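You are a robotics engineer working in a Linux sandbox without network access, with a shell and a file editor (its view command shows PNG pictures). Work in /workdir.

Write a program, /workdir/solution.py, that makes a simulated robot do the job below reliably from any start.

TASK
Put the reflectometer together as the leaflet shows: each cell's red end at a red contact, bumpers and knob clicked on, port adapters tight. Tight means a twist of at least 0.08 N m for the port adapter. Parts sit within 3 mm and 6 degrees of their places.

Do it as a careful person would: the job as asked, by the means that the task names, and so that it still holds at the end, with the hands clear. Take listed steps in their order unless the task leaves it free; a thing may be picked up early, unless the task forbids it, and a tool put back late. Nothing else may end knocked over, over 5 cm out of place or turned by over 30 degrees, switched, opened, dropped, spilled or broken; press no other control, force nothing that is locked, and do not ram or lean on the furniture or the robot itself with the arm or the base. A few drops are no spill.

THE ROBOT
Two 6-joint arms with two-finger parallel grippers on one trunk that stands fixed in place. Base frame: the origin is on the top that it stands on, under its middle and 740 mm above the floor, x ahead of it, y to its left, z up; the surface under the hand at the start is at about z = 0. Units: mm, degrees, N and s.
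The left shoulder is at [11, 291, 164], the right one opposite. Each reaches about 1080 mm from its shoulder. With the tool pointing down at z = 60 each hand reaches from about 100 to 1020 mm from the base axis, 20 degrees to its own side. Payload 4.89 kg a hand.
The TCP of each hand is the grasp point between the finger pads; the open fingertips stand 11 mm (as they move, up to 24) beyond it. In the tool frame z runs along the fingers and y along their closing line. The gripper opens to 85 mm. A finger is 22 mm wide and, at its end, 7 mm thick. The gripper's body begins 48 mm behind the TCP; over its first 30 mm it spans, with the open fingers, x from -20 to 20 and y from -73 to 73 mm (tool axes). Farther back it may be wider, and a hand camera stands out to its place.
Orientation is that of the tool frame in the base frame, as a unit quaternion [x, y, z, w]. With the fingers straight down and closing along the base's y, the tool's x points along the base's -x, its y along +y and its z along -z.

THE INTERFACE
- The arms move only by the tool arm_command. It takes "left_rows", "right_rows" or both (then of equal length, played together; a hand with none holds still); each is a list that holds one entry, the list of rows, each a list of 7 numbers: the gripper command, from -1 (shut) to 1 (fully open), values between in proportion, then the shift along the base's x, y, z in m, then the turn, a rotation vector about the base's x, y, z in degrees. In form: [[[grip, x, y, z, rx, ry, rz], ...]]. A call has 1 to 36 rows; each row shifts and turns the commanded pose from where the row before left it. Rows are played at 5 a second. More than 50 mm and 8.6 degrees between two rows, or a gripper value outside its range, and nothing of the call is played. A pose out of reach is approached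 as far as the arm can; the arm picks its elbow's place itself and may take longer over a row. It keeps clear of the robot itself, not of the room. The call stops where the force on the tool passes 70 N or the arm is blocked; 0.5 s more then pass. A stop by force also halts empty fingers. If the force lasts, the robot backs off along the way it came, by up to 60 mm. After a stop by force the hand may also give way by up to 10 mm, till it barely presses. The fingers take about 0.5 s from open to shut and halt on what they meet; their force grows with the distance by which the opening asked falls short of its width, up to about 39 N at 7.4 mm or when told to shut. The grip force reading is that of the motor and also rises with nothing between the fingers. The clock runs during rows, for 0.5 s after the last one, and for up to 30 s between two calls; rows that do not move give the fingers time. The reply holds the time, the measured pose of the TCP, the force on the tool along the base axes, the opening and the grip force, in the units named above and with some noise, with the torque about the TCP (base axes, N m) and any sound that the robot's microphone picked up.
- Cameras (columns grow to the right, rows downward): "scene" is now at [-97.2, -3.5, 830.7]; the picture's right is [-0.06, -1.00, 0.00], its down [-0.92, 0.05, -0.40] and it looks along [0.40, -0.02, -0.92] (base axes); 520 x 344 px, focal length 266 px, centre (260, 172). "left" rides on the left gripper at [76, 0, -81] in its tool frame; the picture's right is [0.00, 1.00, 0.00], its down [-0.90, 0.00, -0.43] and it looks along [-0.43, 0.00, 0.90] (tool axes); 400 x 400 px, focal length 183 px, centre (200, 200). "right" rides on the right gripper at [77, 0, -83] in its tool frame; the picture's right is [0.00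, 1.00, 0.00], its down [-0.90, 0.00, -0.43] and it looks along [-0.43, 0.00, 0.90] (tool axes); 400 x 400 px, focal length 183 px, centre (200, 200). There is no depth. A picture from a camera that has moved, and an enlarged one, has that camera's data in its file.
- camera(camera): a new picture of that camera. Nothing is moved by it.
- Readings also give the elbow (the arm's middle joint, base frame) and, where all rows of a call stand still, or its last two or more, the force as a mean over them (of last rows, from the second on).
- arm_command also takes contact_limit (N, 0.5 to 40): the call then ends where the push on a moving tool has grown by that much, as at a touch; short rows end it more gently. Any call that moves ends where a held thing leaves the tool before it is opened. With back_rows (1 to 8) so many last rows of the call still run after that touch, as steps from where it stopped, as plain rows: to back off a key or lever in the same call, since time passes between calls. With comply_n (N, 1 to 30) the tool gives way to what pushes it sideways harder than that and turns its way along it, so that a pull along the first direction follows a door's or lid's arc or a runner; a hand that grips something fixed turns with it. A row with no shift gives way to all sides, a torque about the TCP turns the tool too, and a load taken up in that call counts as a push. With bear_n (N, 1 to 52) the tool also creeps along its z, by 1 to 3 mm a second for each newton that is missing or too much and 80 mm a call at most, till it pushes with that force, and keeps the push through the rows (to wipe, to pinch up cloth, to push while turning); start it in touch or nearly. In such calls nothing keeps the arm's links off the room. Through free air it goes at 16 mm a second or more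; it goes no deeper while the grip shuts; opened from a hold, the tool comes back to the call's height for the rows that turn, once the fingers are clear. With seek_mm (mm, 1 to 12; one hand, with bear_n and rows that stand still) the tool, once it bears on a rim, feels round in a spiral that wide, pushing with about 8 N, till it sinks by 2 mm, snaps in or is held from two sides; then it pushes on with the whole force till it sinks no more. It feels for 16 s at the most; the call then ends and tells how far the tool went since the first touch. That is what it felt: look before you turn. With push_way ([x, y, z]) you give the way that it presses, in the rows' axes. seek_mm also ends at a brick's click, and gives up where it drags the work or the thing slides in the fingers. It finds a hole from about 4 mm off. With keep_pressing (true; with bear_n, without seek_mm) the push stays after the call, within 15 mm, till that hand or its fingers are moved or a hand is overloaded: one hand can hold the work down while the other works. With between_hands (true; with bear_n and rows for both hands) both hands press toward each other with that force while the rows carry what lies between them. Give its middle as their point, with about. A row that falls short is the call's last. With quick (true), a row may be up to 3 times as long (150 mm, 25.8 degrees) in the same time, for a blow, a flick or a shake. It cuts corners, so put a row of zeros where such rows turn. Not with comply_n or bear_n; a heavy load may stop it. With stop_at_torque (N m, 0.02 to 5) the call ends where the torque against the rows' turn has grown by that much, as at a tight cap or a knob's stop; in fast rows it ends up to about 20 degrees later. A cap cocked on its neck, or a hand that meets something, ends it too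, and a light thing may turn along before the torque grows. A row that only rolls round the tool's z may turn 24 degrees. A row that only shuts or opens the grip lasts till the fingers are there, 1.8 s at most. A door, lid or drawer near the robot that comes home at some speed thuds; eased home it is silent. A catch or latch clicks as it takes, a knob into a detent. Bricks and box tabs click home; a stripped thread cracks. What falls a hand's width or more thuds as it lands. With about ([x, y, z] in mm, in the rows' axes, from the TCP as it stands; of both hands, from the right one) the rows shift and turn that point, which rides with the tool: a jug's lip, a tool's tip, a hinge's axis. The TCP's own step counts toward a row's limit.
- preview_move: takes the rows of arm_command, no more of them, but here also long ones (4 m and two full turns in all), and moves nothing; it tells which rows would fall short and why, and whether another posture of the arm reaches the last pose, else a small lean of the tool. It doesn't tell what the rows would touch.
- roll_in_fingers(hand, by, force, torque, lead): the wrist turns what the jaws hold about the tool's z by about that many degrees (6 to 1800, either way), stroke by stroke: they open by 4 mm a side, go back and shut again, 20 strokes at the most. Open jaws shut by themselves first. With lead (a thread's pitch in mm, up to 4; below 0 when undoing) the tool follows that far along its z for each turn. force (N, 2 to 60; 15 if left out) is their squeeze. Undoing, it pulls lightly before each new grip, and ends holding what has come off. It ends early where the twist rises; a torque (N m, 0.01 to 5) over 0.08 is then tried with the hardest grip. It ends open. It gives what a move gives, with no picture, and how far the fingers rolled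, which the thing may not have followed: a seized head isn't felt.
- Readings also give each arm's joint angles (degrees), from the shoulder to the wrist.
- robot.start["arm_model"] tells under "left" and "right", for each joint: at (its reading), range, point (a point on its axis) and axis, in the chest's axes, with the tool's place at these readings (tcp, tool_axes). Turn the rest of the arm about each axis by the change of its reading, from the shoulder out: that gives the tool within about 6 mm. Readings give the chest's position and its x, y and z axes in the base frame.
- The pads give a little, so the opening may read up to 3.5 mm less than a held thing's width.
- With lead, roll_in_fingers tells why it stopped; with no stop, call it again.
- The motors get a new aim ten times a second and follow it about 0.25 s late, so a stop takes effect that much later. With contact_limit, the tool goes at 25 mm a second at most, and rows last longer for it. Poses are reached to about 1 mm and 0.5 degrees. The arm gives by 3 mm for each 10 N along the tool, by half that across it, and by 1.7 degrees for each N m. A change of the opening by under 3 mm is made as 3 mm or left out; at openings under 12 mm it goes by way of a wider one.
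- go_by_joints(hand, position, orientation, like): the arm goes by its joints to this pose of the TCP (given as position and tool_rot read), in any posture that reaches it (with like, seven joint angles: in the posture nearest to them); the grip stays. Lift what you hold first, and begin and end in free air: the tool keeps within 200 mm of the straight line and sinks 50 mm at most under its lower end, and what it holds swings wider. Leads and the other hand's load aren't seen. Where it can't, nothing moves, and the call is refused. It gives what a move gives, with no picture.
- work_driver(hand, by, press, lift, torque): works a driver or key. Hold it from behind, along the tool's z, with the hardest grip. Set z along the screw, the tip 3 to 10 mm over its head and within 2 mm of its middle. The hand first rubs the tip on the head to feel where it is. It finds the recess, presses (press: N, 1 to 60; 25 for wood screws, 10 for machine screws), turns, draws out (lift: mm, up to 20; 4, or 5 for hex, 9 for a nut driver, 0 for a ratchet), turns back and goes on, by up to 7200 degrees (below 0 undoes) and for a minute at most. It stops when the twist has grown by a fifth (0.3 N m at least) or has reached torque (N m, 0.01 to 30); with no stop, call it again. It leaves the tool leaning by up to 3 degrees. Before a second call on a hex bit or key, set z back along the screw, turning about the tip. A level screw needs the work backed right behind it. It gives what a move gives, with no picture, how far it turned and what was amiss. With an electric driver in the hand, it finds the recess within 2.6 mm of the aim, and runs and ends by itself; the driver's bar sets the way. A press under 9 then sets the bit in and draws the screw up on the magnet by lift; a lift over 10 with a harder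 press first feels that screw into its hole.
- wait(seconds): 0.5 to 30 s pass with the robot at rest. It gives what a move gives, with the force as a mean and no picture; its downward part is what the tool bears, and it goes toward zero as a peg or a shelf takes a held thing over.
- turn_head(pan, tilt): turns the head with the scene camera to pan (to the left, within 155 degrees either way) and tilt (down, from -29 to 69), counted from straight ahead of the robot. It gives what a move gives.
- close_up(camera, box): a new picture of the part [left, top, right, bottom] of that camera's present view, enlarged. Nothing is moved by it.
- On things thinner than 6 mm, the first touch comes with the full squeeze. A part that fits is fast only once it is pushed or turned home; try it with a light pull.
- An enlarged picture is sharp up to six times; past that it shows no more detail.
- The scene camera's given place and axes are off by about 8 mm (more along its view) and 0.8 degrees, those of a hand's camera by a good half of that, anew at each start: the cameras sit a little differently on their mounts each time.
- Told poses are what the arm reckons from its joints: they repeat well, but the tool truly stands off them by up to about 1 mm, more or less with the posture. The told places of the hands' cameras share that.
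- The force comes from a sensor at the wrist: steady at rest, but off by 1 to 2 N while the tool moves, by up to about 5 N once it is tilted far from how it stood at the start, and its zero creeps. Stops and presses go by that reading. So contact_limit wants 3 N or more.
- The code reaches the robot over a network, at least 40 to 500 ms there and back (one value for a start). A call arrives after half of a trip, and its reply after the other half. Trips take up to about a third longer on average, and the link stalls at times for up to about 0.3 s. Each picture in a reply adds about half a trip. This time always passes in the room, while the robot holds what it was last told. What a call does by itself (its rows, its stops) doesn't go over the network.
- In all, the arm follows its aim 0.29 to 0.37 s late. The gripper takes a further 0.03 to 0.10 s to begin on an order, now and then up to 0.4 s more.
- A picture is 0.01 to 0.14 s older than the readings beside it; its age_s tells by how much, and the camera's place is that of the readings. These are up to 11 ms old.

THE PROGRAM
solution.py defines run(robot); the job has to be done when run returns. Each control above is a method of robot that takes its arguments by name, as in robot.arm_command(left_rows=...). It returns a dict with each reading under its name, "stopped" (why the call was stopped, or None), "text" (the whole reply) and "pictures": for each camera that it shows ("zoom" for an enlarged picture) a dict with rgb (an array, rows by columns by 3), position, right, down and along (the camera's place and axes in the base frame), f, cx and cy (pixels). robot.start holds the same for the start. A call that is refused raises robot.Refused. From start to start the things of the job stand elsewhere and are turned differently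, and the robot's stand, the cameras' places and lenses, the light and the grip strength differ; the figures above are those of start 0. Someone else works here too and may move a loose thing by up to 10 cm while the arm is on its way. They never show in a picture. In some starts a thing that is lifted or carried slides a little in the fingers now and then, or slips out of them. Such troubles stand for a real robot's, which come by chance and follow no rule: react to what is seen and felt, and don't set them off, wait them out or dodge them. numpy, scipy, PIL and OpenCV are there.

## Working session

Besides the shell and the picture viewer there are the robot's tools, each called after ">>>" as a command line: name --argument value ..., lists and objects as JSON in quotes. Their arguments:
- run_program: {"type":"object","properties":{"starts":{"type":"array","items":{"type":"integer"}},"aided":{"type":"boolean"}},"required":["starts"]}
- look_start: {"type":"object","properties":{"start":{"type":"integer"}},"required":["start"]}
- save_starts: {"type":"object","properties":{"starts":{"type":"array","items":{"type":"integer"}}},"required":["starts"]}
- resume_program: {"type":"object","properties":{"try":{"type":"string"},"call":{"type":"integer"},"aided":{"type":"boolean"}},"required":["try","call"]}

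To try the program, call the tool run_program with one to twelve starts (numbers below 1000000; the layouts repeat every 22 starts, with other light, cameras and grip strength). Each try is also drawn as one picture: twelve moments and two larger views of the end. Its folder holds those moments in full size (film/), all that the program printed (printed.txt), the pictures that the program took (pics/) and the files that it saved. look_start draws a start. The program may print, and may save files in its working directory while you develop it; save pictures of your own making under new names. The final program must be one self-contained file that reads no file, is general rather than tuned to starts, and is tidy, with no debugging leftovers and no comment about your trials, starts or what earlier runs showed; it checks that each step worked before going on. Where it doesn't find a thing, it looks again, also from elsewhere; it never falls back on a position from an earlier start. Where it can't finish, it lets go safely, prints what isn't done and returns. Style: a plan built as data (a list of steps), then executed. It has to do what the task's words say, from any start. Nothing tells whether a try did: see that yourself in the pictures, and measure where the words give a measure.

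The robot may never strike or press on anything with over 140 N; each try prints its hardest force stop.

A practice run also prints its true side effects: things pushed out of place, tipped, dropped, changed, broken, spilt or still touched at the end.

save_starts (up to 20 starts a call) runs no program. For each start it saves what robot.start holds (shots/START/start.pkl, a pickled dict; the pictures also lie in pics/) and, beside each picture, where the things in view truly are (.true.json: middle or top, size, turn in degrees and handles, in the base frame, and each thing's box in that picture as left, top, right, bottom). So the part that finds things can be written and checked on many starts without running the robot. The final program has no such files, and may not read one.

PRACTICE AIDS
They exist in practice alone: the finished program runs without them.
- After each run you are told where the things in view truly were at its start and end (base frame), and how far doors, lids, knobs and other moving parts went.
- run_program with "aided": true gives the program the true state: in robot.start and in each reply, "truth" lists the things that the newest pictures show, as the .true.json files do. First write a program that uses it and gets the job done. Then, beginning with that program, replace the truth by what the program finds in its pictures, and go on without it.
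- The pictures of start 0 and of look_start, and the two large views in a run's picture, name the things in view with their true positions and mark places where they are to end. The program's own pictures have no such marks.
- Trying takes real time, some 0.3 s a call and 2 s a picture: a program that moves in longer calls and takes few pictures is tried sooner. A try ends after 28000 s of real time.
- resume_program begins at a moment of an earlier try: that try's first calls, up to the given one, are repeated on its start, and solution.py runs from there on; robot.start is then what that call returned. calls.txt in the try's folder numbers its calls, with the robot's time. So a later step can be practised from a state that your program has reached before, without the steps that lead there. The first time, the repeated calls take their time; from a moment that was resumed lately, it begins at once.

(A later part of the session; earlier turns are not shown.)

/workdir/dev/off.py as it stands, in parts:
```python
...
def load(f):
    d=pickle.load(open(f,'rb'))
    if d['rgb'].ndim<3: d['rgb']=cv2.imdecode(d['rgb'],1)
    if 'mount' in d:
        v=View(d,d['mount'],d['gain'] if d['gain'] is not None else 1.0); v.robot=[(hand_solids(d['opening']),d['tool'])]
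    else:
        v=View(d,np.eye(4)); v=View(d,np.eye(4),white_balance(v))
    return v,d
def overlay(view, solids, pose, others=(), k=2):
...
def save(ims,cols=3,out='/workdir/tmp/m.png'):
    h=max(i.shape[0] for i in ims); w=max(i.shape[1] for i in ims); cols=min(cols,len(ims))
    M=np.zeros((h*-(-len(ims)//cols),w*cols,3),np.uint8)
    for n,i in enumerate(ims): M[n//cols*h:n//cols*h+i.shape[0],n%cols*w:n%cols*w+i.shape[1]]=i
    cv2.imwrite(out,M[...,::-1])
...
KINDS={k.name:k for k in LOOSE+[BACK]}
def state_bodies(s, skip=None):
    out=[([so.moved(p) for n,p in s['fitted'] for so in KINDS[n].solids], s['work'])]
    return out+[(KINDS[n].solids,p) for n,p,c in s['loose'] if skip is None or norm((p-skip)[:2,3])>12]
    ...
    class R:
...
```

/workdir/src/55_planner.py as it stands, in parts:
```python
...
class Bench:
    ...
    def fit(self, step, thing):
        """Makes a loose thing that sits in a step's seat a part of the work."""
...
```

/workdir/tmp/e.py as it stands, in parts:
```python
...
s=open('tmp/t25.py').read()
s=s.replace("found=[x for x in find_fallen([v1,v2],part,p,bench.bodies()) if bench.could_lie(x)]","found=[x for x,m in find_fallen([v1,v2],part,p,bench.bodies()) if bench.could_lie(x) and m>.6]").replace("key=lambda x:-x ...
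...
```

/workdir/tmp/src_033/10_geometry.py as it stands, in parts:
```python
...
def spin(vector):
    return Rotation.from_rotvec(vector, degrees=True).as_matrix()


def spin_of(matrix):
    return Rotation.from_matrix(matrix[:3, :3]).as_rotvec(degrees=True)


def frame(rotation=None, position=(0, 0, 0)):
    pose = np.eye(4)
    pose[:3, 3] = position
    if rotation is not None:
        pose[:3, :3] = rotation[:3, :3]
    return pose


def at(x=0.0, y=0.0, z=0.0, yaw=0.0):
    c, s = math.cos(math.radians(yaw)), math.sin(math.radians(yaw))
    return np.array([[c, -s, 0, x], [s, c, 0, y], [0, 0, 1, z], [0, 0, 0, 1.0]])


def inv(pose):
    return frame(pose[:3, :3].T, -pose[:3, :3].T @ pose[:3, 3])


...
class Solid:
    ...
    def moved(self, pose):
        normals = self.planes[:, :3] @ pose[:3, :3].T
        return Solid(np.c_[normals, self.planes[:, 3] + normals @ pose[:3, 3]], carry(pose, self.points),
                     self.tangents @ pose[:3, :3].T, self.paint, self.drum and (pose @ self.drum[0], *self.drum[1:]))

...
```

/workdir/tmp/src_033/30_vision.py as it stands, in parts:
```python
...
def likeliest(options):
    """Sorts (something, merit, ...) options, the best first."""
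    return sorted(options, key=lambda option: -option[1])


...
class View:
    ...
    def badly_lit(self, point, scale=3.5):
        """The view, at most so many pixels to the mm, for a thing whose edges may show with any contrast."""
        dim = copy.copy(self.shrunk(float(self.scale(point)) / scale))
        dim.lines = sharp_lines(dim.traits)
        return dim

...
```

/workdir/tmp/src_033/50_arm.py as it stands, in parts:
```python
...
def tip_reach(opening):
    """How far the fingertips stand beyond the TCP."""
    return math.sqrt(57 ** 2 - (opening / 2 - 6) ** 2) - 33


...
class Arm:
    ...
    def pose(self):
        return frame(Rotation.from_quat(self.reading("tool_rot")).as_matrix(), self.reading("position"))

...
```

```bash
cd /workdir; python3 summ.py 034; grep -l CRASH runs/034*/log.txt; grep -h "hardest" runs/034*/printed.txt runs/034*/log.txt | head; grep -h "cpu" runs/034*/log.txt | grep "step 20"
```

```text
034_start100 1: DOWN -0.0 | 2: 0.4 | 3: -0.8 | 4: -0.3 | 5: 3.5 -0.1 | 6: -1.3 | 7: -0.3 | 8: 0.1 | 9: DOWN -0.0 | 10: -0.5 | 11: 0.0 | 12: -0.3 | 13: 0.6 f2.1 p0.8* | 14: 7.2~0.5 f1.9 p0.8* | 15: -0.1 f1.9 p0.6* | 16: 0.3 f2.2 p1.1* | 17: 0.2 R f-0.0 | 18: 0.4 R f0.2 | 19: -0.8 f1.3 p0.1* | 20: END leaflet 506 -2
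034_start101 1: -0.3 | 2: -0.0 | 3: 0.1 | 4: 0.2 | 5: 4.8 1.6 | 6: -0.2 | 7: -0.7 | 8: -0.2 | 9: -0.4 | 10: DOWN <0.75 x-1.5 y0.0 z-2.1 p-0.3> 4.4~-1.3 | 11: SLIP L E0 -0.0 | 12: 0.1 | 13: 8.2~0.2 f1.7 p0.5* | 14: 0.4 f1.8 p0.6* | 15: 0.3 f1.8 p0.6* | 16: 3.8~-2.2 f1.3 p0.2* | 17: 0.2 R f-0.6 | 18: 0.5 R f-0.4 | 19: -0.3 f1.5 p0.4* | 20: END leaflet 510 -0
034_start102 1: -0.7 | 2: 0.1 | 3: -0.4 | 4: SLIP L E2 DOWN DOWN 0.2 | 5: 0.1 | 6: -0.4 | 7: 0.3 | 8: -0.4 | 9: 0.1 | 10: 5.0~-0.5 | 11: na na -0.1 | 12: 0.1 | 13: 0.6 f2.1 p0.8* | 14: -0.3 f1.4 p0.4* | 15: 0.5 f1.6 p0.4* | 16: 0.6 f2.0 p0.8* | 17: 0.1 R f0.3 | 18: 0.4 R f-0.2 | 19: X X L E0 -0.4 f1.4 p0.3* | 20: END leaflet 515 0
034_start103 1: 0.1 | 2: -0.2 | 3: -0.1 | 4: -0.3 | 5: -0.0 | 6: X L E0 -0.6 | 7: -0.0 | 8: -0.5 | 9: -0.3 | 10: DOWN -0.3 | 11: 0.1 | 12: -0.2 | 13: 0.3 f1.6 p0.7* | 14: 0.2 f1.4 p0.3* | 15: 0.2 f1.6 p0.2* | 16: 7.4~0.4 f1.5 p0.3* | 17: 0.1 R f0.2 | 18: 0.3 R f-0.2 | 19: -0.6 f0.9 p0.1* | 20: END leaflet 512 0
034_start104 1: -0.0 | 2: -0.3 | 3: 0.3 | 4: 0.4 | 5: X X L E0 -0.2 | 6: -0.4 | 7: -0.1 | 8: -0.3 | 9: -0.3 | 10: -0.2 | 11: -0.1 | 12: 0.3 | 13: 4.8~-0.1 f1.7 p0.6* | 14: 0.3 f1.4 p0.5* | 15: -0.1 f1.8 p0.2* | 16: 7.8~0.2 f1.4 p0.3* | 17: 0.0 R f0.1 | 18: 0.1 R f-0.3 | 19: 3.1~-0.3 f1.2 p-0.1* | 20: END leaflet 507 -1
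034_start105 1: -0.2 | 2: -0.4 | 3: -0.0 | 4: 0.2 | 5: 0.1 | 6: -0.6 | 7: -1.0 | 8: -0.2 | 9: -0.7 | 10: -0.5 | 11: 0.1 | 12: 0.0 | 13: -0.4 f1.5 p0.2* | 14: 0.6 f1.3 p0.2* | 15: 0.1 f1.7 p0.5* | 16: 0.2 f1.5 p0.2* | 17: 0.3 R f-0.2 | 18: 0.3 R f-0.6 | 19: -0.6 f2.3 p1.0* | 20: END leaflet 507 -1
034_start106 1: X -0.5 | 2: -0.5 | 3: SLIP L E0 -0.8 | 4: 0.1 | 5: 2.4 | 6: <0.78 x-0.4 y0.7 z0.7 p3.7> -0.3 | 7: -0.5 | 8: 0.1 | 9: 0.1 | 10: -0.6 | 11: -0.3 | 12: L E0 0.3 | 13: 0.5 f1.0 p0.0* | 14: 0.7 f1.5 p0.3* | 15: 7.4~-0.1 f1.5 p0.2* | 16: 0.8 f1.4 p0.2* | 17: 0.8 R f-0.6 | 18: 0.0 R f-0.1 | 19: -1.0 f0.5 p-0.5* | 20: END leaflet 511 1
034_start107 1: 0.0 | 2: SLIP L E0 -0.7 | 3: -0.5 | 4: -0.0 | 5: -0.3 | 6: -1.1 | 7: 0.3 | 8: -0.7 | 9: 4.5~-2.3 | 10: -0.8 | 11: -0.2 | 12: SLIP L E0 15.1 <0.64 x0.1 y0.0 z5.7 p1.2> -0.9 | 13: 0.3 f2.0 p1.0* | 14: 0.7 f2.3 p1.2* | 15: 0.2 f1.8 p0.6* | 16: 7.1~-0.0 f1.7 p0.5* | 17: 0.6 R f0.3 | 18: 0.6 R f-0.1 | 19: -0.2 f1.6 p0.5* | 20: END leaflet 506 -2
034_start108 1: -0.2 | 2: -0.6 | 3: X DOWN -0.6 | 4: SLIP L E0 <0.49 x0.7 y-1.3 z2.5 p-0.0> 6.6 <0.64 x-0.6 y-1.3 z-3.1 p-17.9> 18.4 <0.69 x5.6 y0.7 z0.5 p0.1> 19.2 DOWN <0.54 x-4.1 y-1.0 z7.2 p17.1> DOWN 2.0 | 5: -0.3 | 6: -0.6 | 7: 0.1 | 8: -0.8 | 9: -0.3 | 10: -0.1 | 11: SLIP L E0 0.5 | 12: 0.7 | 13: 0.1 f1.4 p0.2* | 14: 8.9~0.4 f1.5 p0.3* | 15: 7.8~0.7 f1.2 p0.2* | 16: 0.1 f1.0 p0.3* | 17: 0.3 R f0.1 | 18: 0.2 R f-0.3 | 19: 0.7 f0.9 p-0.1* | 20: END leaflet 515 -1
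034_start109 1: 0.4 | 2: -0.7 | 3: 0.2 | 4: -0.1 | 5: -0.1 | 6: 1.8 | 7: -0.1 | 8: -1.0 | 9: 0.6 | 10: 1.2 | 11: 1.0 | 12: 0.8 | 13: -0.4 f0.5 p-0.7* | 14: 0.8 f1.9 p-0.1* | 15: X X L E0 4.8~0.0 f0.8 p-0.2* | 16: 7.5~0.3 f1.8 p0.3* | 17: 1.2~0.8 R f1.0 | 18: 0.8 R f0.6 | 19: -0.7 f1.2 p0.1* | 20: END leaflet 506 -2
034_start110 1: 0.1 | 2: -0.2 | 3: -0.0 | 4: -0.1 | 5: -0.4 | 6: <0.78 x0.8 y0.7 z0.2 p-3.2> -0.5 | 7: 1.2 | 8: DOWN -1.3 | 9: -0.3 | 10: X X L E0 <0.70 x-2.0 y0.4 z-1.3 p0.1> 4.6~-2.5 | 11: -0.6 | 12: 15.8 16.1~0.1 | 13: 0.1 f1.6 p0.5* | 14: 0.1 f1.9 p0.5* | 15: -0.2 f1.6 p0.6* | 16: 0.4 f1.7 p0.8* | 17: 0.2 R f-0.2 | 18: 0.1 R f-0.5 | 19: -1.2 f0.9 p-0.2* | 20: END leaflet 513 0
034_start111 1: -0.1 | 2: -0.3 | 3: 0.3 | 4: -0.2 | 5: SLIP L E1 DOWN -0.1 | 6: -0.7 | 7: -0.8 | 8: -0.1 | 9: -0.4 | 10: 3.8~-1.6 | 11: -0.4 | 12: L L E0 L L L E0 E0 13.2 12.4~2.0 <0.65 x-0.8 y1.1 z4.7 p-0.7> 17.4~0.5 | 13: 0.2 f1.7 p0.4* | 14: 0.2 f2.0 p0.7* | 15: 1.1 f1.8 p0.4* | 16: 8.1~0.2 f1.2 p0.1* | 17: 0.9 R f0.2 | 18: <0.95 x-1.2 y0.0 z7.8 p-0.8> 2.4~2.4 R f0.5 | 19: -0.5 f1.9 p0.8* | 20: END leaflet 511 -1
=== step 20 [] call 567 cpu 164.19
=== step 20 [] call 575 cpu 182.67
=== step 20 [] call 603 cpu 182.82
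=== step 20 [] call 553 cpu 165.75
=== step 20 [] call 553 cpu 172.42
=== step 20 [] call 545 cpu 164.05
=== step 20 [] call 591 cpu 203.48
=== step 20 [] call 578 cpu 187.17
=== step 20 [] call 634 cpu 212.53
=== step 20 [] call 563 cpu 162.89
=== step 20 [] call 591 cpu 151.89
=== step 20 [] call 648 cpu 253.80
```

```bash
cd /workdir; ./st 034_start111 12 | grep -v "^    #" | grep -v "shown\|fallen?" | cut -c1-200 | head -120
```

```text
=== step 12 front shell call 321 cpu 91.59
#322 t715 r36  [364.4 -797.9 259.2] F [0.3 -0.3 0.9] o 61.20 0.10  
#323 t721 r27  [-297.8 -693.0 301.8] F [-0.1 -0.1 0.9] o 61.20 0.10  
leaflet <516.00 88.00 0.00 y0.00 t0.00> 0.70
shell 0.84 0.84 0.84 0.25
survey <510.62 89.91 0.00 y-0.72 t0.00> <168.18 112.40 0.07 y-4.04 t0.00>
missing [('front shell' 1)]
#332 t747 l36  [314.3 165.6 217.8] F [0.0 -0.1 0.3] o 85.20 0.00  
#333 t749 l7  [193.7 98.3 207.7] F [0.2 -0.2 -0.1] o 85.20 0.10  
#334 t750 l2  [194.9 97.3 209.7] F [0.1 0.4 -0.2] o 85.20 0.10  
spots
#336 t759 l36  [-163.0 798.1 292.4] F [0.4 -0.6 -0.2] o 85.20 0.10  
#337 t762 l7  [-298.2 692.4 301.6] F [0.2 0.1 -0.1] o 85.20 0.10  
leaflet <516.00 88.00 0.00 y0.00 t0.00> 0.70
shell 0.84 0.84 0.84 0.25
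survey <510.59 89.87 0.00 y-0.70 t0.00> <168.18 112.42 0.02 y-4.05 t0.00>
missing [('front shell' 1)]
#346 t783 r36  [164.4 -271.4 212.9] F [0.2 -0.4 0.6] o 85.20 0.10  
#347 t784 r2  [162.2 -270.7 212.1] F [0.4 -0.4 0.7] o 85.20 0.00  
spots [-47.77 -265.89 12.00]
#350 t789 r14  [-45.8 -274.9 283.2] F [0.4 0.1 0.4] o 85.20 0.10  
#352 t791 r6  [-47.8 -266.6 219.4] F [-0.2 -0.3 0.7] o 85.20 0.10  
examined front shell 0 <17.18 -305.94 0.00 y-11.92 t0.04> 0.22 @0351 @0353
#355 t825 r12  [110.1 -69.7 210.8] F [-0.7 -0.7 0.7] o 85.20 0.10  
spots
#358 t830 r12  [110.1 189.2 210.7] F [0.2 -0.7 0.7] o 85.20 0.00  
spots
#360 t839 r36  [513.1 -693.9 301.9] F [0.1 0.1 0.6] o 85.20 0.00  
#361 t847 r35  [-298.4 -693.0 300.6] F [-0.2 -0.3 1.2] o 85.20 0.00  
#363 t853 l23  [35.1 609.2 211.5] F [-0.1 0.5 0.0] o 85.20 0.10  
spots [186.07 507.44 12.00] [276.34 472.72 12.00]
#366 t861 l29  [154.5 561.6 255.2] F [-0.2 -0.7 0.8] o 85.20 0.00  
#368 t864 l7  [134.4 596.9 190.4] F [0.0 -1.0 1.3] o 85.20 0.10  
examined front shell 0 <248.60 477.09 0.00 y0.58 t0.03> 0.23 @0367 @0369
#371 t888 l11  [279.7 453.1 254.3] F [-0.5 0.2 0.9] o 85.20 0.10  
#373 t891 l9  [258.5 574.9 190.5] F [-0.2 -0.3 0.9] o 85.20 0.00  
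examined front shell 0 <223.59 436.51 -0.02 y-66.09 t0.32> 0.84 @0372 @0374
pick front shell <223.63 436.44 0.00 y-66.09 t0.00> left grip(-13,40,y0,w20) lie 0 True 24.44 [10.19 234.63 40.65 -73.40 -0.14 0.56] room 79.65
#376 t922 l28  [214.3 467.5 153.3] F [-0.2 0.3 -0.9] o 28.80 0.00  
```

```bash
cd /workdir; ./st 034_start106 5 | cut -c1-220 | tail -40; ./st 034_start108 4 | grep -v "^    #" | grep -v "fallen?" | cut -c1-200 | head -120
```

```text
=== step 5 detector module call 148 cpu 56.99
pick detector module <160.18 -160.58 0.00 y116.41 t0.00> right grip(0,0,y90,w38) lie 0 True 2.28 [40.11 243.89 29.50 -13.71 0.00 0.00] room 81.36
#150 t375 r12  [222.1 -130.0 83.5] F [0.7 0.8 0.1] o 47.20 0.10  
sighted detector module <158.57 -159.59 0.00 y116.19 t0.00> 1.00 off [-1.61 0.99 0.00] @0151
mark detector module 0.31
pick detector module <158.57 -159.59 0.00 y116.19 t0.00> right grip(0,0,y90,w38) lie 0 True 1.91 [40.54 244.29 29.50 -14.34 0.00 0.00] room 81.74
#153 t379 r7  [158.7 -160.3 83.9] F [1.2 1.4 -0.1] o 47.20 0.00  
again detector module <158.43 -159.37 0.76 y116.20 t0.00> 1.00 off [-0.14 0.22 0.76] @0154
#155 t382 r6 lim5 [158.8 -159.4 57.2] F [0.8 0.4 0.4] o 47.20 0.10  
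#156 t385 r10 lim4 [158.7 -159.1 29.4] F [1.0 0.9 -0.1] o 47.20 0.10  
#157 t387 r1  [158.6 -159.2 29.5] F [0.9 1.0 0.3] o 38.00 23.90  
#159 t393 r19  [302.4 69.8 87.2] F [0.4 0.7 0.3] o 38.00 23.80  
work <301.97 141.16 -0.01 y-89.89 t0.02> 0.62 846 @0160
in hand detector module 0.98 85 [-0.07 -0.09 0.02] [0.01 -0.70 -0.07] @0161
#162 t397 r8 lim5 [306.8 65.1 48.1] F [0.9 1.0 0.4] o 38.00 23.70  
#163 t400 r7 lim5 [302.8 69.0 40.0] F [0.3 1.4 -0.3] o 38.00 23.70  
trim [-0.78 0.49 0.00] [0.19 0.09 0.05]
#164 t402 r7 lim5 [302.4 69.9 39.9] F [1.0 0.9 0.0] o 38.00 24.10  
trim [-0.38 -0.41 0.00] [0.19 0.09 0.05]
#165 t405 r7 lim5 [302.0 69.0 40.4] F [1.2 0.8 -0.3] o 38.00 23.60  
trim [0.02 0.49 -0.00] [0.19 0.09 0.05]
#166 t408 r11 lim4 [302.1 69.6 34.9] F [0.3 2.0 -0.5] o 38.00 23.60 row 8  TOUCH 
proud 2.39 [0.08 0.11]
in hand detector module 0.94 68 [0.28 0.12 0.04] [0.00 0.17 -0.03] @0167
misfit [0.31 2.36 0.37]
#168 t410 r1  [302.1 69.6 35.1] F [0.4 1.2 -0.2] o 42.80 0.00  
#169 t412 r6  [301.7 69.4 84.0] F [0.5 1.3 0.1] o 43.20 0.20  
work <301.96 141.13 0.11 y-89.86 t0.02> 0.59 962 @0170
inspect detector module <-0.16 0.35 0.00 y0.09 t0.07> 1.00 likeness 1.00 @0171
=== step 6 keypad board call 171 cpu 59.22
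=== step 4 laser module call 122 cpu 38.45
pick laser module <532.11 -309.51 0.00 y20.20 t0.00> right grip(0,0,y0,w26) lie 0 True 3.36 [-2.86 466.00 30.57 23.05 0.00 0.00] room 132.62
#124 t267 r20  [532.2 -309.4 83.9] F [-1.0 -0.7 0.7] o 34.60 0.10  
sighted laser module <533.14 -305.90 0.00 y20.65 t0.00> 0.70 off [1.03 3.61 0.00] @0125
mark laser module 0.67
pick laser module <533.14 -305.90 0.00 y20.65 t0.00> right grip(0,0,y0,w26) lie 0 True 2.21 [-2.41 467.91 30.57 23.06 0.00 0.00] room 132.74
#127 t269 r2  [532.4 -305.4 83.7] F [-0.5 -0.9 0.4] o 34.60 0.10  
again laser module <533.19 -305.86 -0.05 y20.64 t0.00> 0.70 off [0.05 0.04 -0.05] @0128
#129 t272 r6 lim5 [532.5 -305.5 58.3] F [-0.5 -0.1 0.5] o 34.60 0.10  
#130 t274 r10 lim4 [532.6 -305.5 30.0] F [-0.4 -0.4 0.1] o 34.60 0.10  
#131 t275 r1  [532.6 -305.5 30.3] F [-0.9 -0.7 1.1] o 26.10 38.30  
#133 t277 r27  [533.0 -305.6 87.8] F [-0.5 -0.8 0.1] o 0.00 30.60 row 6  the held thing left the tool 
SETBACK the laser module slipped out of the fingers
#135 t280 r8  [559.2 -291.1 210.2] F [-0.8 -0.3 0.1] o 85.10 0.10  
spots [531.94 -302.60 0.00] [450.95 -171.58 17.87] [722.00 -384.00 12.00] [480.10 -149.12 13.60] [721.00 -311.00 12.00]
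#138 t283 r7  [553.5 -294.2 120.3] F [0.0 -0.5 0.5] o 85.10 0.10  
#140 t285 r4  [531.6 -302.5 120.9] F [0.4 -0.2 0.0] o 85.10 0.10  
mark laser module 0.57
examined laser module 0 <532.19 -302.83 0.02 y20.64 t0.00> 1.03 @0139 @0141
pick laser module <532.19 -302.83 0.00 y20.64 t0.00> right grip(0,0,y0,w26) lie 0 True 2.27 [-2.04 467.72 30.57 22.68 0.00 0.00] room 132.44
#143 t310 r5  [532.0 -302.6 83.9] F [-0.3 -0.6 0.8] o 35.30 0.10  
sighted laser module <532.29 -303.19 0.00 y20.66 t0.00> 0.72 off [0.10 -0.37 0.00] @0144
mark laser module 0.67
pick laser module <532.29 -303.19 0.00 y20.66 t0.00> right grip(0,0,y0,w26) lie 0 True 2.22 [-2.08 467.73 30.57 22.74 0.00 0.00] room 132.48
again laser module <532.30 -303.18 -0.04 y20.66 t0.00> 0.71 off [0.01 0.01 -0.04] @0146
#147 t313 r6 lim5 [532.0 -303.3 58.6] F [0.0 -0.1 0.1] o 35.30 0.00  
#148 t315 r10 lim4 [532.3 -303.3 30.9] F [-0.2 -0.6 0.2] o 35.30 0.10  
#149 t317 r1  [532.2 -303.3 31.1] F [-0.1 -0.3 0.3] o 26.10 38.20  
#151 t323 r27  [264.4 9.6 89.0] F [-0.6 -0.8 -0.8] o 26.10 37.70  
work <230.89 13.44 0.02 y-5.45 t0.06> 0.75 1198 @0152
in hand laser module 0.34 100 [1.14 -0.85 0.14] [-0.04 -1.77 -0.19] @0153
slid? 0.49 97 [0.70 -1.28 2.51] [-0.02 -0.04 0.45] @0153b
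#154 t327 r8 lim5 [268.2 6.4 49.5] F [-0.1 -0.1 -0.5] o 26.10 37.50  
#155 t329 r7 lim5 [264.7 10.1 42.3] F [-0.2 -0.2 0.0] o 26.10 37.90  
trim [0.02 -0.01 -0.00] [-0.16 0.01 0.22]
#156 t331 r11 lim4 [264.4 10.7 40.7] F [-0.4 0.1 0.9] o 26.10 37.90 row 4  TOUCH 
```

```bash
cd /workdir; ./st 034_start108 4 | grep -v "fallen?" | cut -c1-200 | sed -n 38,140p
```

```text
(no output)
```

```bash
cd /workdir; cat st; awk '/=== step 4 /,/=== step 5 /' runs/034_start108/log.txt | grep -v "fallen?\|preview" | cut -c1-220 | sed -n 45,140p
```

```text
#!/bin/bash
# st run step [n] : condensed log of a step, with picture numbers
d=$(ls -d /workdir/runs/$1 | head -1)
if [ $2 = 1 ]; then r="1,/=== step 2 /p"; else r="/=== step $2 /,/=== step $(($2+1)) /p"; fi
sed -n "$r" $d/log.txt | grep -v 'candidate\|preview every' | sed -e ':a;N;$!ba;s/\n *shown fit\// @/g' | sed -e 's/ the force on the tool changed by as much as was asked.*got/ TOUCH/; s/; the commanded pose is now the measured one//; s/stopped in row/row/; s/(\(left\|right\) hand)://' -e "s/{'contact_limit': \([0-9.]*\)}/lim\1/; s/, / /g; s/ Tz [-0-9.]*//; s#/[0-9]* \([lr]\) # \1#; s/^ *//" | grep -E -v "${X:-^$}" | cut -c1-${W:-170} | head -${3:-60}
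    #154 t327/476 r 8 {'contact_limit': 5} [268.2, 6.4, 49.5] F [-0.1, -0.1, -0.5] Tz 0.01 o 26.10 37.50  
    #155 t329/479 r 7 {'contact_limit': 5} [264.7, 10.1, 42.3] F [-0.2, -0.2, 0.0] Tz 0.01 o 26.10 37.90  
trim [0.02 -0.01 -0.00] [-0.16 0.01 0.22]
    #156 t331/481 r 11 {'contact_limit': 4} [264.4, 10.7, 40.7] F [-0.4, 0.1, 0.9] Tz 0.03 o 26.10 37.90 stopped in row 4 (right hand): the force on the tool changed by as much as was asked; the commanded pose now lies o
proud 6.58 [-0.32 0.61]
    #157 t333/484 r 7  [264.5, 9.2, 88.8] F [0.4, -0.1, -0.4] Tz -0.01 o 26.10 37.90  
work <230.84 13.27 0.03 y-5.43 t0.07> 0.76 1186
      shown fit/0158
in hand laser module 0.38 98 [0.93 -1.10 0.15] [-0.06 -2.17 -0.14]
      shown fit/0159
slid? 0.64 28 [-0.57 -1.31 -3.07] [-0.02 -17.86 0.10]
      shown fit/0159b
    #160 t337/491 r 10  [263.7, 13.4, 85.2] F [-0.8, 0.4, -0.1] Tz -0.01 o 26.10 37.80  
    #161 t339/494 r 8 {'contact_limit': 5} [267.8, 9.6, 48.9] F [-1.1, 0.4, 1.2] Tz 0.01 o 26.10 37.30 stopped in row 8 (right hand): the force on the tool changed by as much as was asked; the commanded pose now lies on 
proud 18.37 [4.07 -4.34]
    #162 t342/497 r 7  [263.9, 13.7, 85.0] F [-0.6, 0.0, 0.2] Tz 0.00 o 26.10 38.30  
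work <230.81 13.77 0.24 y-5.45 t0.06> 0.81 868
      shown fit/0163
in hand laser module 0.24 86 [-0.27 0.41 -0.03] [-0.02 0.51 0.28]
      shown fit/0164
slid? 0.69 42 [5.59 0.71 0.49] [-0.01 0.10 -0.01]
      shown fit/0164b
    #165 t344/502 r 3  [264.8, 19.7, 84.1] F [-0.4, -0.3, 0.0] Tz -0.02 o 26.10 38.10  
    #166 t347/506 r 8 {'contact_limit': 5} [268.7, 16.7, 48.7] F [0.2, -0.1, 1.9] Tz -0.02 o 26.10 37.80 stopped in row 8 (right hand): the force on the tool changed by as much as was asked; the commanded pose now lies o
proud 19.19 [3.79 -3.09]
set down at <130.00 -140.00 0.00 y80.00 t0.00>
    #168 t353/517 r 14  [130.2, -131.1, 84.1] F [0.1, 0.4, 0.0] Tz -0.04 o 26.10 38.00  
in hand laser module 0.23 77 [0.13 -0.83 0.01] [-0.03 -0.15 0.02]
      shown fit/0169
slid? 0.54 97 [-4.12 -0.98 7.19] [-0.01 17.07 0.53]
      shown fit/0169b
set down at <130.00 -140.00 0.00 y80.00 t0.00>
    #171 t359/528 r 11  [128.2, -139.5, 93.0] F [0.5, 0.0, -0.2] Tz -0.02 o 26.10 37.80  
in hand laser module 0.63 97 [0.32 0.20 0.05] [-0.02 0.05 0.03]
      shown fit/0172
    #173 t362/533 r 11 {'contact_limit': 5} [128.5, -140.0, 40.1] F [0.0, -0.4, 0.0] Tz 0.00 o 26.10 37.90  
    #174 t364/535 r 7 {'contact_limit': 3} [128.4, -139.8, 34.1] F [0.2, -0.2, 0.5] Tz -0.01 o 26.10 37.80 stopped in row 7 (right hand): the force on the tool changed by as much as was asked; the commanded pose now lies
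    #175 t365/537 r 1  [128.4, -139.8, 34.0] F [-0.3, -0.2, 0.5] Tz -0.01 o 34.00 0.10  
    #176 t367/538 r 6  [128.9, -139.2, 84.0] F [0.0, -0.4, 0.0] Tz -0.02 o 34.00 0.10  
pick laser module <129.52 -140.28 -0.30 y80.02 t0.27> right grip(0,0,y0,w26) lie 0 True 2.21 [48.07 254.77 30.27 31.95 -0.00 0.00] room 88.22
    #178 t370/541 r 6  [140.4, -73.1, 83.6] F [0.1, -0.4, 0.2] Tz -0.01 o 34.00 0.10  
sighted laser module <128.57 -140.64 -0.30 y80.07 t0.27> 1.00 off [-0.95 -0.37 -0.00]
      shown fit/0179
mark laser module 0.66
pick laser module <128.57 -140.64 -0.30 y80.07 t0.27> right grip(0,0,y0,w26) lie 0 True 2.37 [48.17 254.10 30.27 31.90 -0.00 0.00] room 88.03
    #181 t372/544 r 6  [128.4, -140.9, 83.9] F [-0.1, -0.1, 0.6] Tz 0.00 o 34.00 0.10  
again laser module <129.15 -140.65 0.20 y80.08 t0.27> 0.71 off [0.58 -0.01 0.50]
      shown fit/0182
    #183 t374/547 r 6 {'contact_limit': 5} [129.4, -141.3, 58.5] F [-0.2, 0.2, 0.9] Tz 0.00 o 34.00 0.20  
    #184 t377/549 r 10 {'contact_limit': 4} [129.6, -140.7, 30.9] F [-0.1, 0.0, 0.8] Tz -0.01 o 34.00 0.10  
    #185 t378/550 r 1  [129.6, -140.7, 31.1] F [-0.2, -0.1, 0.3] Tz -0.01 o 26.10 37.90  
    #187 t382/555 r 15  [264.5, 9.7, 89.2] F [0.4, -0.7, -0.6] Tz -0.02 o 26.10 38.30  
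work <230.68 13.44 0.01 y-5.46 t0.06> 0.73 1193
      shown fit/0188
in hand laser module 0.56 63 [-0.48 -0.76 -0.10] [-0.05 -0.13 0.12]
      shown fit/0189
slid? 0.56 63 [-0.41 -0.72 -0.27] [-0.05 -0.06 0.01]
      shown fit/0189b
    #190 t386/563 r 9 {'contact_limit': 5} [267.6, 6.0, 49.5] F [-0.3, -0.6, 0.0] Tz 0.01 o 26.10 37.50  
    #191 t388/566 r 7 {'contact_limit': 5} [263.4, 10.0, 41.4] F [-0.4, -0.4, 0.5] Tz 0.01 o 26.10 37.70  
trim [0.32 -0.12 0.00] [0.03 -0.05 0.26]
    #192 t390/569 r 11 {'contact_limit': 4} [263.5, 10.3, 36.0] F [0.6, -0.5, -0.7] Tz 0.05 o 26.10 37.40 stopped in row 7 (right hand): the force on the tool changed by as much as was asked; the commanded pose now lies 
proud 1.98 [-0.22 0.42]
in hand laser module 0.73 51 [0.12 -0.45 0.01] [-0.03 -0.17 0.42]
      shown fit/0193
misfit [0.33 1.97 0.59]
    #194 t392/572 r 1  [263.6, 9.8, 36.3] F [0.0, -0.3, 0.4] Tz -0.01 o 30.70 0.10  
    #195 t394/574 r 6  [263.3, 9.7, 84.3] F [-0.2, -0.4, 0.0] Tz -0.03 o 30.70 0.00  
work <230.45 13.24 0.02 y-5.49 t0.06> 0.73 1182
      shown fit/0196
inspect laser module <-0.14 -0.11 -0.01 y-0.66 t0.05> 0.96 likeness 1.00
      shown fit/0197
=== step 5 detector module call 197 cpu 75.97
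```

```bash
cd /workdir; cat fx; ./fx 3 1 034:108:0153 034:108:0153b 034:108:0159b 034:108:0164b 034:108:0169b 034:108:0172
```

```text
#!/bin/bash
# fx cols scale run:start:pic ...
c=$1; s=$2; shift 2; fs=""; rm -f /workdir/tmp/m.png
for a in "$@"; do IFS=: read r n p <<< "$a"; fs="$fs /workdir/runs/${r}_start$n/fit/$p.jpg"; done
python3 /workdir/mont.py /workdir/tmp/m.png $c $s $fs
```

View /workdir/tmp/m.png

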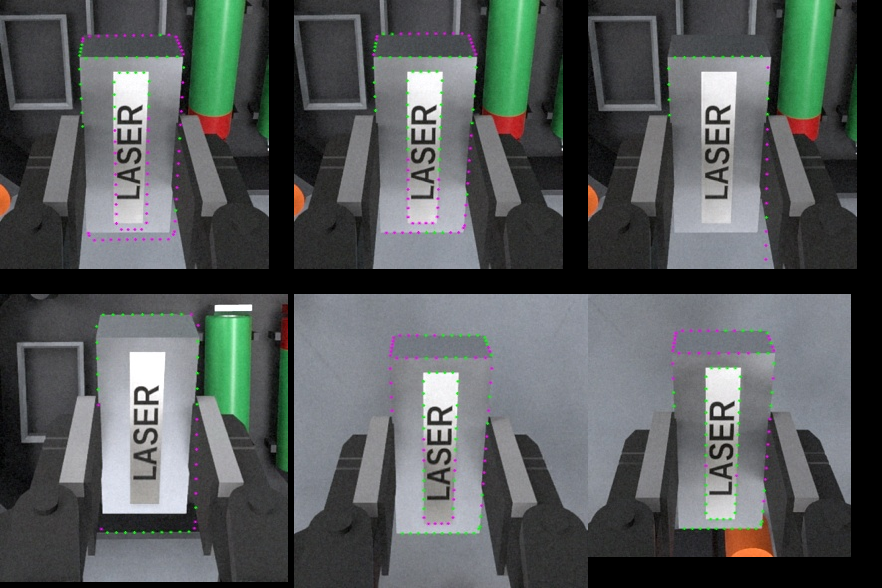

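```bash
cd /workdir; cat dev/off.py; cat tmp/t37.py; grep "in hand\|calibrated" runs/034_start108/log.txt
```

```text
"""offline helpers"""
import sys, pickle, glob, os
sys.path.insert(0,'/workdir')
import numpy as np, cv2
src=''.join(open(f).read()+'\n\n' for f in sorted(glob.glob('/workdir/src/*.py')))
exec(compile(src,'allsrc','exec'))
open('/workdir/tmp/allsrc.py','w').write(src)
RESUME=None; STOP=0
exec(open('/workdir/dev/harness.py').read())
def note(*a): print(*[_fmt(x) for x in a])
_show=show
def show(*a): pass
def load(f):
    d=pickle.load(open(f,'rb'))
    if d['rgb'].ndim<3: d['rgb']=cv2.imdecode(d['rgb'],1)
    if 'mount' in d:
        v=View(d,d['mount'],d['gain'] if d['gain'] is not None else 1.0); v.robot=[(hand_solids(d['opening']),d['tool'])]
    else:
        v=View(d,np.eye(4)); v=View(d,np.eye(4),white_balance(v))
    return v,d
def overlay(view, solids, pose, others=(), k=2):
    im = (255 * (np.clip(view.rgb, 0, 255) / 255) ** .8).astype(np.uint8)
    im = cv2.resize(im,None,fx=k,fy=k,interpolation=cv2.INTER_CUBIC)
    o = likeliest_outline(view, solids, pose, others, 0.8)
    if len(o.points):
        px = view.project(carry(pose, o.points)); t, f = o.match(pose, .6)
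        ok = f & (norm(t - px, axis=1) < 1.6 * np.maximum(.7, .25 * o.scale))
        for p, a in zip((px+.5)*k-.5, ok):
            cv2.circle(im, tuple(np.round(p * 8).astype(int)), 8, (0, 255, 0) if a else (255, 0, 255), -1, cv2.LINE_AA, 3)
    return im
def save(ims,cols=3,out='/workdir/tmp/m.png'):
    h=max(i.shape[0] for i in ims); w=max(i.shape[1] for i in ims); cols=min(cols,len(ims))
    M=np.zeros((h*-(-len(ims)//cols),w*cols,3),np.uint8)
    for n,i in enumerate(ims): M[n//cols*h:n//cols*h+i.shape[0],n%cols*w:n%cols*w+i.shape[1]]=i
    cv2.imwrite(out,M[...,::-1])
def fitpar(make,par,views,pose,freedom,mf,its=4,fixed=(),pervw=True,search=1.5):
    par=dict(par);keys=[k for k in par if k not in fixed]
    for it in range(its):
        r=fit(views,make(par),pose,(),freedom,mount_freedom=mf);pose=r.pose
        rows=[];ms=[];ws=[]
        alt=[make({**par,k:par[k]+1e-4}) for k in keys];sol=make(par)
        for v in views:
            o=Outline(v,sol,pose,())
            if not len(o.points): continue
            t,f=o.match(pose,search if it<its/2 else .7);m,J=edge_equations(o,pose,t)
            eye=carry(inv(pose),v.eye);D=[]
            for a in alt:
                P=np.vstack([s.edges(eye)[0] for s in a]);d=(P[o.index]-o.points)/1e-4
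                d[norm(d,axis=1)>5]=0
                D.append(np.sum(d*J[:,:3],1))
            rows.append(np.c_[J,np.array(D).T]);ms.append(m);ws.append(f*o.strength*np.minimum(o.scale,4)**2)
        J=np.vstack(rows)*np.r_[freedom,mf,[1.5]*len(keys)];m=np.concatenate(ms);w0=np.concatenate(ws);x=np.zeros(J.shape[1])
        for lim in (1,.7,.5,.3,.3):
            w=w0/(1+((m-J@x)/lim)**2)**2
            H=J.T@(J*w[:,None])+np.eye(J.shape[1]);x=np.linalg.solve(H,J.T@(w*m))
        x=x*np.r_[freedom,mf,[1.5]*len(keys)];sd=np.sqrt(np.diag(np.linalg.inv(H)))[12:]*1.5
        for k,d in zip(keys,x[12:]): par[k]+=d
        pose=nudged(pose,x[:6]);mount=r.mount@frame(spin(x[9:12]),x[6:9])
        if any(mf):
            for v in views: v.set_mount(mount)
    print('support',round(r.support,2),r.edges,'pose',pose[:3,3],round(yaw_of(pose),2),round(tilt_of(pose),2),'mount',mount[:3,3],spin_of(mount))
    print(', '.join(f'{k}={par[k]:.2f}'+('?' if s>.25 else '') for k,s in zip(keys,sd)))
    return par,pose,mount
np.set_printoptions(precision=2,suppress=True,linewidth=200)
import re
KINDS={k.name:k for k in LOOSE+[BACK]}
def state_bodies(s, skip=None):
    out=[([so.moved(p) for n,p in s['fitted'] for so in KINDS[n].solids], s['work'])]
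    return out+[(KINDS[n].solids,p) for n,p,c in s['loose'] if skip is None or norm((p-skip)[:2,3])>12]
def gather(name, runs):
    """(view, pose, others, tag) for each logged look at a kind"""
    out=[]
    for r in runs:
        r=glob.glob('/workdir/runs/%s*'%r)[0]; L=open(r+'/log.txt').read().splitlines()
        for i,l in enumerate(L):
            if re.match('(sighted|in hand|inspect) .*'+name,l):
                n=re.search(r'fit/(\d+)',L[i+1]).group(1); v,d=load(r+'/rec/%s.pkl'%n); s=d['state']
                kn=re.match(r'(?:sighted|in hand|inspect) ([a-z ]*[a-z])',l).group(1)
                if l.startswith('in hand'): p=d['tool']@d['hold']
                else:
                    x,y,z,yaw=map(float,re.search(r'<(\S+) (\S+) (\S+) y(\S+)',l).groups()); p=at(x,y,0,yaw)
                    if l.startswith('inspect'):
                        st=PLAN[len(s['fitted'])-1]; w=s['work']; p=at(*w[:2,3],0,yaw_of(w))@dict(s['fitted'])[st.base.name]@st.seat@at(0,0,0,yaw)
                out.append((v,p,state_bodies(s,p if l.startswith('sighted') else None),kn,l.split()[0]))
    return out
def fitdims(make,par,data,its=6,free=(3,3,.3,.1,.1,3),fixed=()):
    par=dict(par);keys=[k for k in par if k not in fixed];poses=[d[1] for d in data]
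    for it in range(its):
        rows=[];ms=[];ws=[];sup=[]
        for j,(v,_,others,kn,tag) in enumerate(data):
            sol=make(par,kn); r=fit([v],sol,shifted(poses[j],UP*(data[j][1]-poses[j])[2,3]),others,free); poses[j]=pose=r.pose; sup.append(r.support)
            o=Outline(v,sol,pose,others)
            if not len(o.points): continue
            t,f=o.match(pose,1.3 if it<its/2 else .6);m,J=edge_equations(o,pose,t)
            eye=carry(inv(pose),v.eye);D=[]
            for k in keys:
                P=np.vstack([s.edges(eye)[0] for s in make({**par,k:par[k]+1e-4},kn)]);d=(P[o.index]-o.points)/1e-4
                d[norm(d,axis=1)>5]=0; D.append(np.sum(d*J[:,:3],1))
            A=np.zeros((len(m),6*len(data)));A[:,6*j:6*j+6]=J[:,:6]*free*[1,1,.3,1,1,1]
            rows.append(np.c_[np.array(D).T*1.5,A]);ms.append(m);ws.append(f*o.strength*np.minimum(o.scale,4)**2)
        J=np.vstack(rows);m=np.concatenate(ms);w0=np.concatenate(ws);x=np.zeros(J.shape[1])
        for lim in (1,.7,.5,.3,.3):
            w=w0/(1+((m-J@x)/lim)**2)**2;H=J.T@(J*w[:,None])+np.eye(J.shape[1]);x=np.linalg.solve(H,J.T@(w*m))
        sd=np.sqrt(np.diag(np.linalg.inv(H)))*1.5
        for k,d in zip(keys,x*1.5): par[k]+=d
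    print('support',np.array(sup),'dz',np.array([(p-d[1])[2,3] for p,d in zip(poses,data)]))
    print(', '.join(f'{k}={par[k]:.2f}'+('?' if s>.25 else '') for k,s in zip(keys,sd)))
    return par,[overlay(d[0],make(par,d[3]),p,d[2],1) for d,p in zip(data,poses)]
os.path.exists('/workdir/tmp/m.png') and os.remove('/workdir/tmp/m.png')
def offjob(rec):
    """a Job in the state of a recorded picture, without a robot"""
    class R:
        start=pickle.load(open(sorted(glob.glob('/workdir/shots/*/start.pkl'))[0],'rb')); Refused=KeyError
        def preview_move(s,**k): return {'text':''}
        def camera(s,camera): return {'pictures':{camera:s.start['pictures'].get('left') or s.start['pictures']['right']}}
    job=Job(R()); d=pickle.load(open(rec,'rb')); load_state(job,d.get('state',d))
    for a in job.rig.arms:
        if a.held: a.width=min((g.width for g in a.held.grips),key=lambda w:abs(w-d['opening']))
    return job,d
exec(open('dev/off.py').read())
import multiprocessing as mp, collections
def cases():
    out=[]
    for r in sorted(glob.glob('runs/025_*')+glob.glob('runs/032_*')+glob.glob('runs/029_*')):
        L=open(r+'/log.txt').read().splitlines(); first=True
        for i,l in enumerate(L):
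            if l.startswith('pick'): first='lie 0' in l
            if l.startswith('slid?') and first: out.append((r,re.search(r'fit/(\d+)',L[i+1])[1]))
    return out
def find_slid2(view, solids, pads, others, twist):
    slides = np.array(list(itertools.product(steps_within(8, 0.6), (-1.1,0,1.1), steps_within(8, 0.6)))) @ pads[:3, :3].T
    coarse, pitches = view.shrunk(2), sorted(steps_within(20, 2), key=abs)
    starts = [scan(coarse, solids, [pads @ frame(spin([0, pitch, 0]))], slides, others) for pitch in pitches]
    starts = [pads @ at(y=y) for y in (-1.2,1.2)]+[start for start, _ in starts[:1] + likeliest(starts[1:])[:3]]
    fits = [fit([view], solids, start, others, (2, 1, 2, 0.5, 3, twist)) for start in starts]
    return max(fits, key=lambda each: each.support - norm(spin_of(inv(pads) @ each.pose)) / 120- norm((pads - each.pose)[:3,3]) / 100)
def do(c):
    v,d=load('%s/rec/%s.pkl'%c); k=KINDS[d['held']]; w=min((g.width for g in k.grips),key=lambda w:abs(w-d['opening']))
    pads=at(z=tip_reach(w)-6); sol=[s.moved(inv(pads)@d['hold']) for s in k.solids]; o=state_bodies(d['state']); pose=d['tool']@pads; tw=float(k.period>0)
    b=v.badly_lit(pose[:3,3]); f=fit([b],sol,pose,o,(0.8,1,.4,.5*tw,2*tw,tw))
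    res=[f,find_slid(b,sol,pose,o,tw),find_slid2(b,sol,pose,o,tw)]
    L=open(c[0]+'/log.txt').read().split('fit/'+c[1])[-1]; L=L.split('\n===')[0]
    out=re.findall(r'\n((?:proud|sought|DROP|set d) ?\S*)',L)[:2]
    return c,k.name,d['hand'],[(f.support,(inv(pose)@f.pose)[:3,3],spin_of(inv(pose)@f.pose)[1]) for f in res],out
with mp.Pool(2) as P: R=P.map(do,cases())
for c,n,h,res,out in R:
    print(c[0][5:].replace('_start',':'),c[1],h[0],n[:9],' | '.join('%.2f %s %.0f'%(s,np.round(p,1),e) for s,p,e in res),*out)
calibrated left <229.33 12.81 0.00 y-4.84 t0.00> 0.84 [4.10 -0.22 -2.72] [-0.48 0.18 -0.24]
calibrated right <231.07 12.89 0.00 y-5.43 t0.00> 0.83 [-4.54 2.33 3.69] [-0.43 -0.04 0.74]
in hand cell 0.84 115 [0.04 -1.18 -0.09] [0.00 -0.31 0.42]
in hand cell 0.84 83 [0.05 -0.03 -0.07] [0.00 -0.62 0.26]
in hand cell 0.82 119 [-0.41 -0.19 -0.16] [-0.00 -0.83 0.84]
in hand cell 0.81 80 [-0.25 -0.00 -0.12] [0.00 -0.54 -0.02]
in hand cell 0.86 91 [-0.14 -0.74 0.11] [-0.05 0.13 0.37]
in hand cell 0.89 111 [0.36 -1.37 -0.05] [-0.00 -0.67 0.76]
in hand cell 0.83 75 [-0.12 0.04 -0.08] [0.00 -0.23 -0.13]
in hand laser module 0.34 100 [1.14 -0.85 0.14] [-0.04 -1.77 -0.19]
in hand laser module 0.38 98 [0.93 -1.10 0.15] [-0.06 -2.17 -0.14]
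in hand laser module 0.24 86 [-0.27 0.41 -0.03] [-0.02 0.51 0.28]
in hand laser module 0.23 77 [0.13 -0.83 0.01] [-0.03 -0.15 0.02]
in hand laser module 0.63 97 [0.32 0.20 0.05] [-0.02 0.05 0.03]
in hand laser module 0.56 63 [-0.48 -0.76 -0.10] [-0.05 -0.13 0.12]
in hand laser module 0.73 51 [0.12 -0.45 0.01] [-0.03 -0.17 0.42]
in hand detector module 0.90 92 [0.09 -0.84 -0.01] [-0.11 -0.26 0.61]
in hand detector module 0.85 75 [0.12 0.06 -0.04] [-0.04 -0.13 0.18]
in hand keypad board 0.75 303 [-1.01 -1.03 0.05] [-0.27 -0.37 -0.22]
in hand keypad board 0.70 292 [0.27 0.12 0.06] [-0.08 -0.03 -0.13]
in hand red key cap 0.74 78 [0.02 -1.16 0.07] [0.00 0.00 0.00]
in hand blue key cap 0.82 82 [-0.00 -0.55 0.01] [0.00 0.00 0.00]
in hand yellow key cap 0.75 84 [-0.32 0.59 0.01] [0.00 0.00 0.00]
in hand green key cap 0.71 78 [-0.36 -0.93 -0.02] [0.00 0.00 0.00]
in hand display module 0.92 129 [0.08 -0.77 0.29] [0.22 -0.30 0.15]
in hand display module 0.74 115 [-0.41 -0.11 0.09] [0.20 0.10 0.03]
in hand front shell 0.76 498 [-1.24 0.49 0.27] [-0.48 -0.18 -0.11]
in hand front shell 0.74 448 [-0.12 -0.25 0.13] [0.07 -0.11 0.03]
in hand corner bumper 0.90 83 [0.07 -0.34 0.07] [0.00 0.00 0.00]
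in hand corner bumper 0.77 81 [-0.18 -0.11 -0.03] [0.00 0.00 0.00]
in hand corner bumper 0.73 91 [-0.32 -0.94 -0.02] [0.00 0.00 0.00]
in hand corner bumper 0.83 87 [-1.09 -0.80 -0.20] [0.00 0.00 0.00]
in hand port adapter 0.90 105 [-0.17 -0.79 0.05] [0.00 0.00 0.00]
in hand port adapter 0.98 105 [-0.27 -0.95 -0.00] [0.00 0.00 0.00]
in hand jog knob 0.85 81 [-1.01 -1.35 -0.27] [0.00 0.00 0.00]
```

```bash
cd /workdir; cat > tmp/t50.py <<'EOF'
exec(open('dev/off.py').read())
ims=[]
v,d0=load('runs/034_start108/rec/0153.pkl')
for n in ('0153','0159','0164','0169'):
    v,d=load('runs/034_start108/rec/%s.pkl'%n); k=KINDS[d['held']]; w=26
    pads=at(z=tip_reach(w)-6); sol=[s.moved(inv(pads)@d0['hold']) for s in k.solids]; o=state_bodies(d['state']); pose=d['tool']@pads
    b=v.badly_lit(pose[:3,3]); R=[]
    for x,z,p in itertools.product((-3,0,3),(-3,0,3,6),(-6,0,6)):
        f=fit([b],sol,pose@at(x,-1,z,0.7)@frame(spin([0,p,0])),o,(2,1,2,1,3,2)); R.append(f)
    for f in likeliest(R)[:3]: print(n,round(f.support,2),f.edges,(inv(pose)@f.pose)[:3,3],spin_of(inv(pose)@f.pose))
    ims.append(overlay(b,sol,likeliest(R)[0].pose,o,2))
    if n=='0153': ims.append(cv2.resize(np.dstack([norm(b.lines,axis=2)*255]*3).astype(np.uint8),None,fx=2,fy=2))
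save(ims,3)
EOF
python3 tmp/t50.py
```

```text
0153 0.56 98 [ 2.46 -1.05  6.37] [-0.18 10.41  0.08]
0153 0.51 97 [ 0.44 -1.3   2.91] [-0.02 -0.29  0.61]
0153 0.49 97 [-0.   -1.27  3.66] [-0.05 -0.73  0.48]
0159 0.55 98 [ 2.41 -1.15  6.31] [-0.2  10.37 -0.02]
0159 0.51 97 [ 0.96 -1.29  5.6 ] [-0.12  5.59  0.47]
0159 0.5 98 [ 1.99 -1.44  3.6 ] [-0.07  5.97  0.65]
0164 0.81 62 [-0.42 -0.88  3.27] [-0.06 -1.65  0.5 ]
0164 0.81 62 [-0.09 -0.88  3.3 ] [-0.02 -2.71  0.65]
0164 0.73 62 [ 0.35 -0.93  2.16] [-0.05 -1.2   0.72]
0169 0.54 97 [ 0.01 -1.54  3.08] [-0.05 -0.52  0.7 ]
0169 0.53 97 [-0.32 -1.48  3.66] [-0.09 -0.97  0.79]
0169 0.53 97 [-0.18 -1.51  3.44] [-0.08 -1.    0.77]
```

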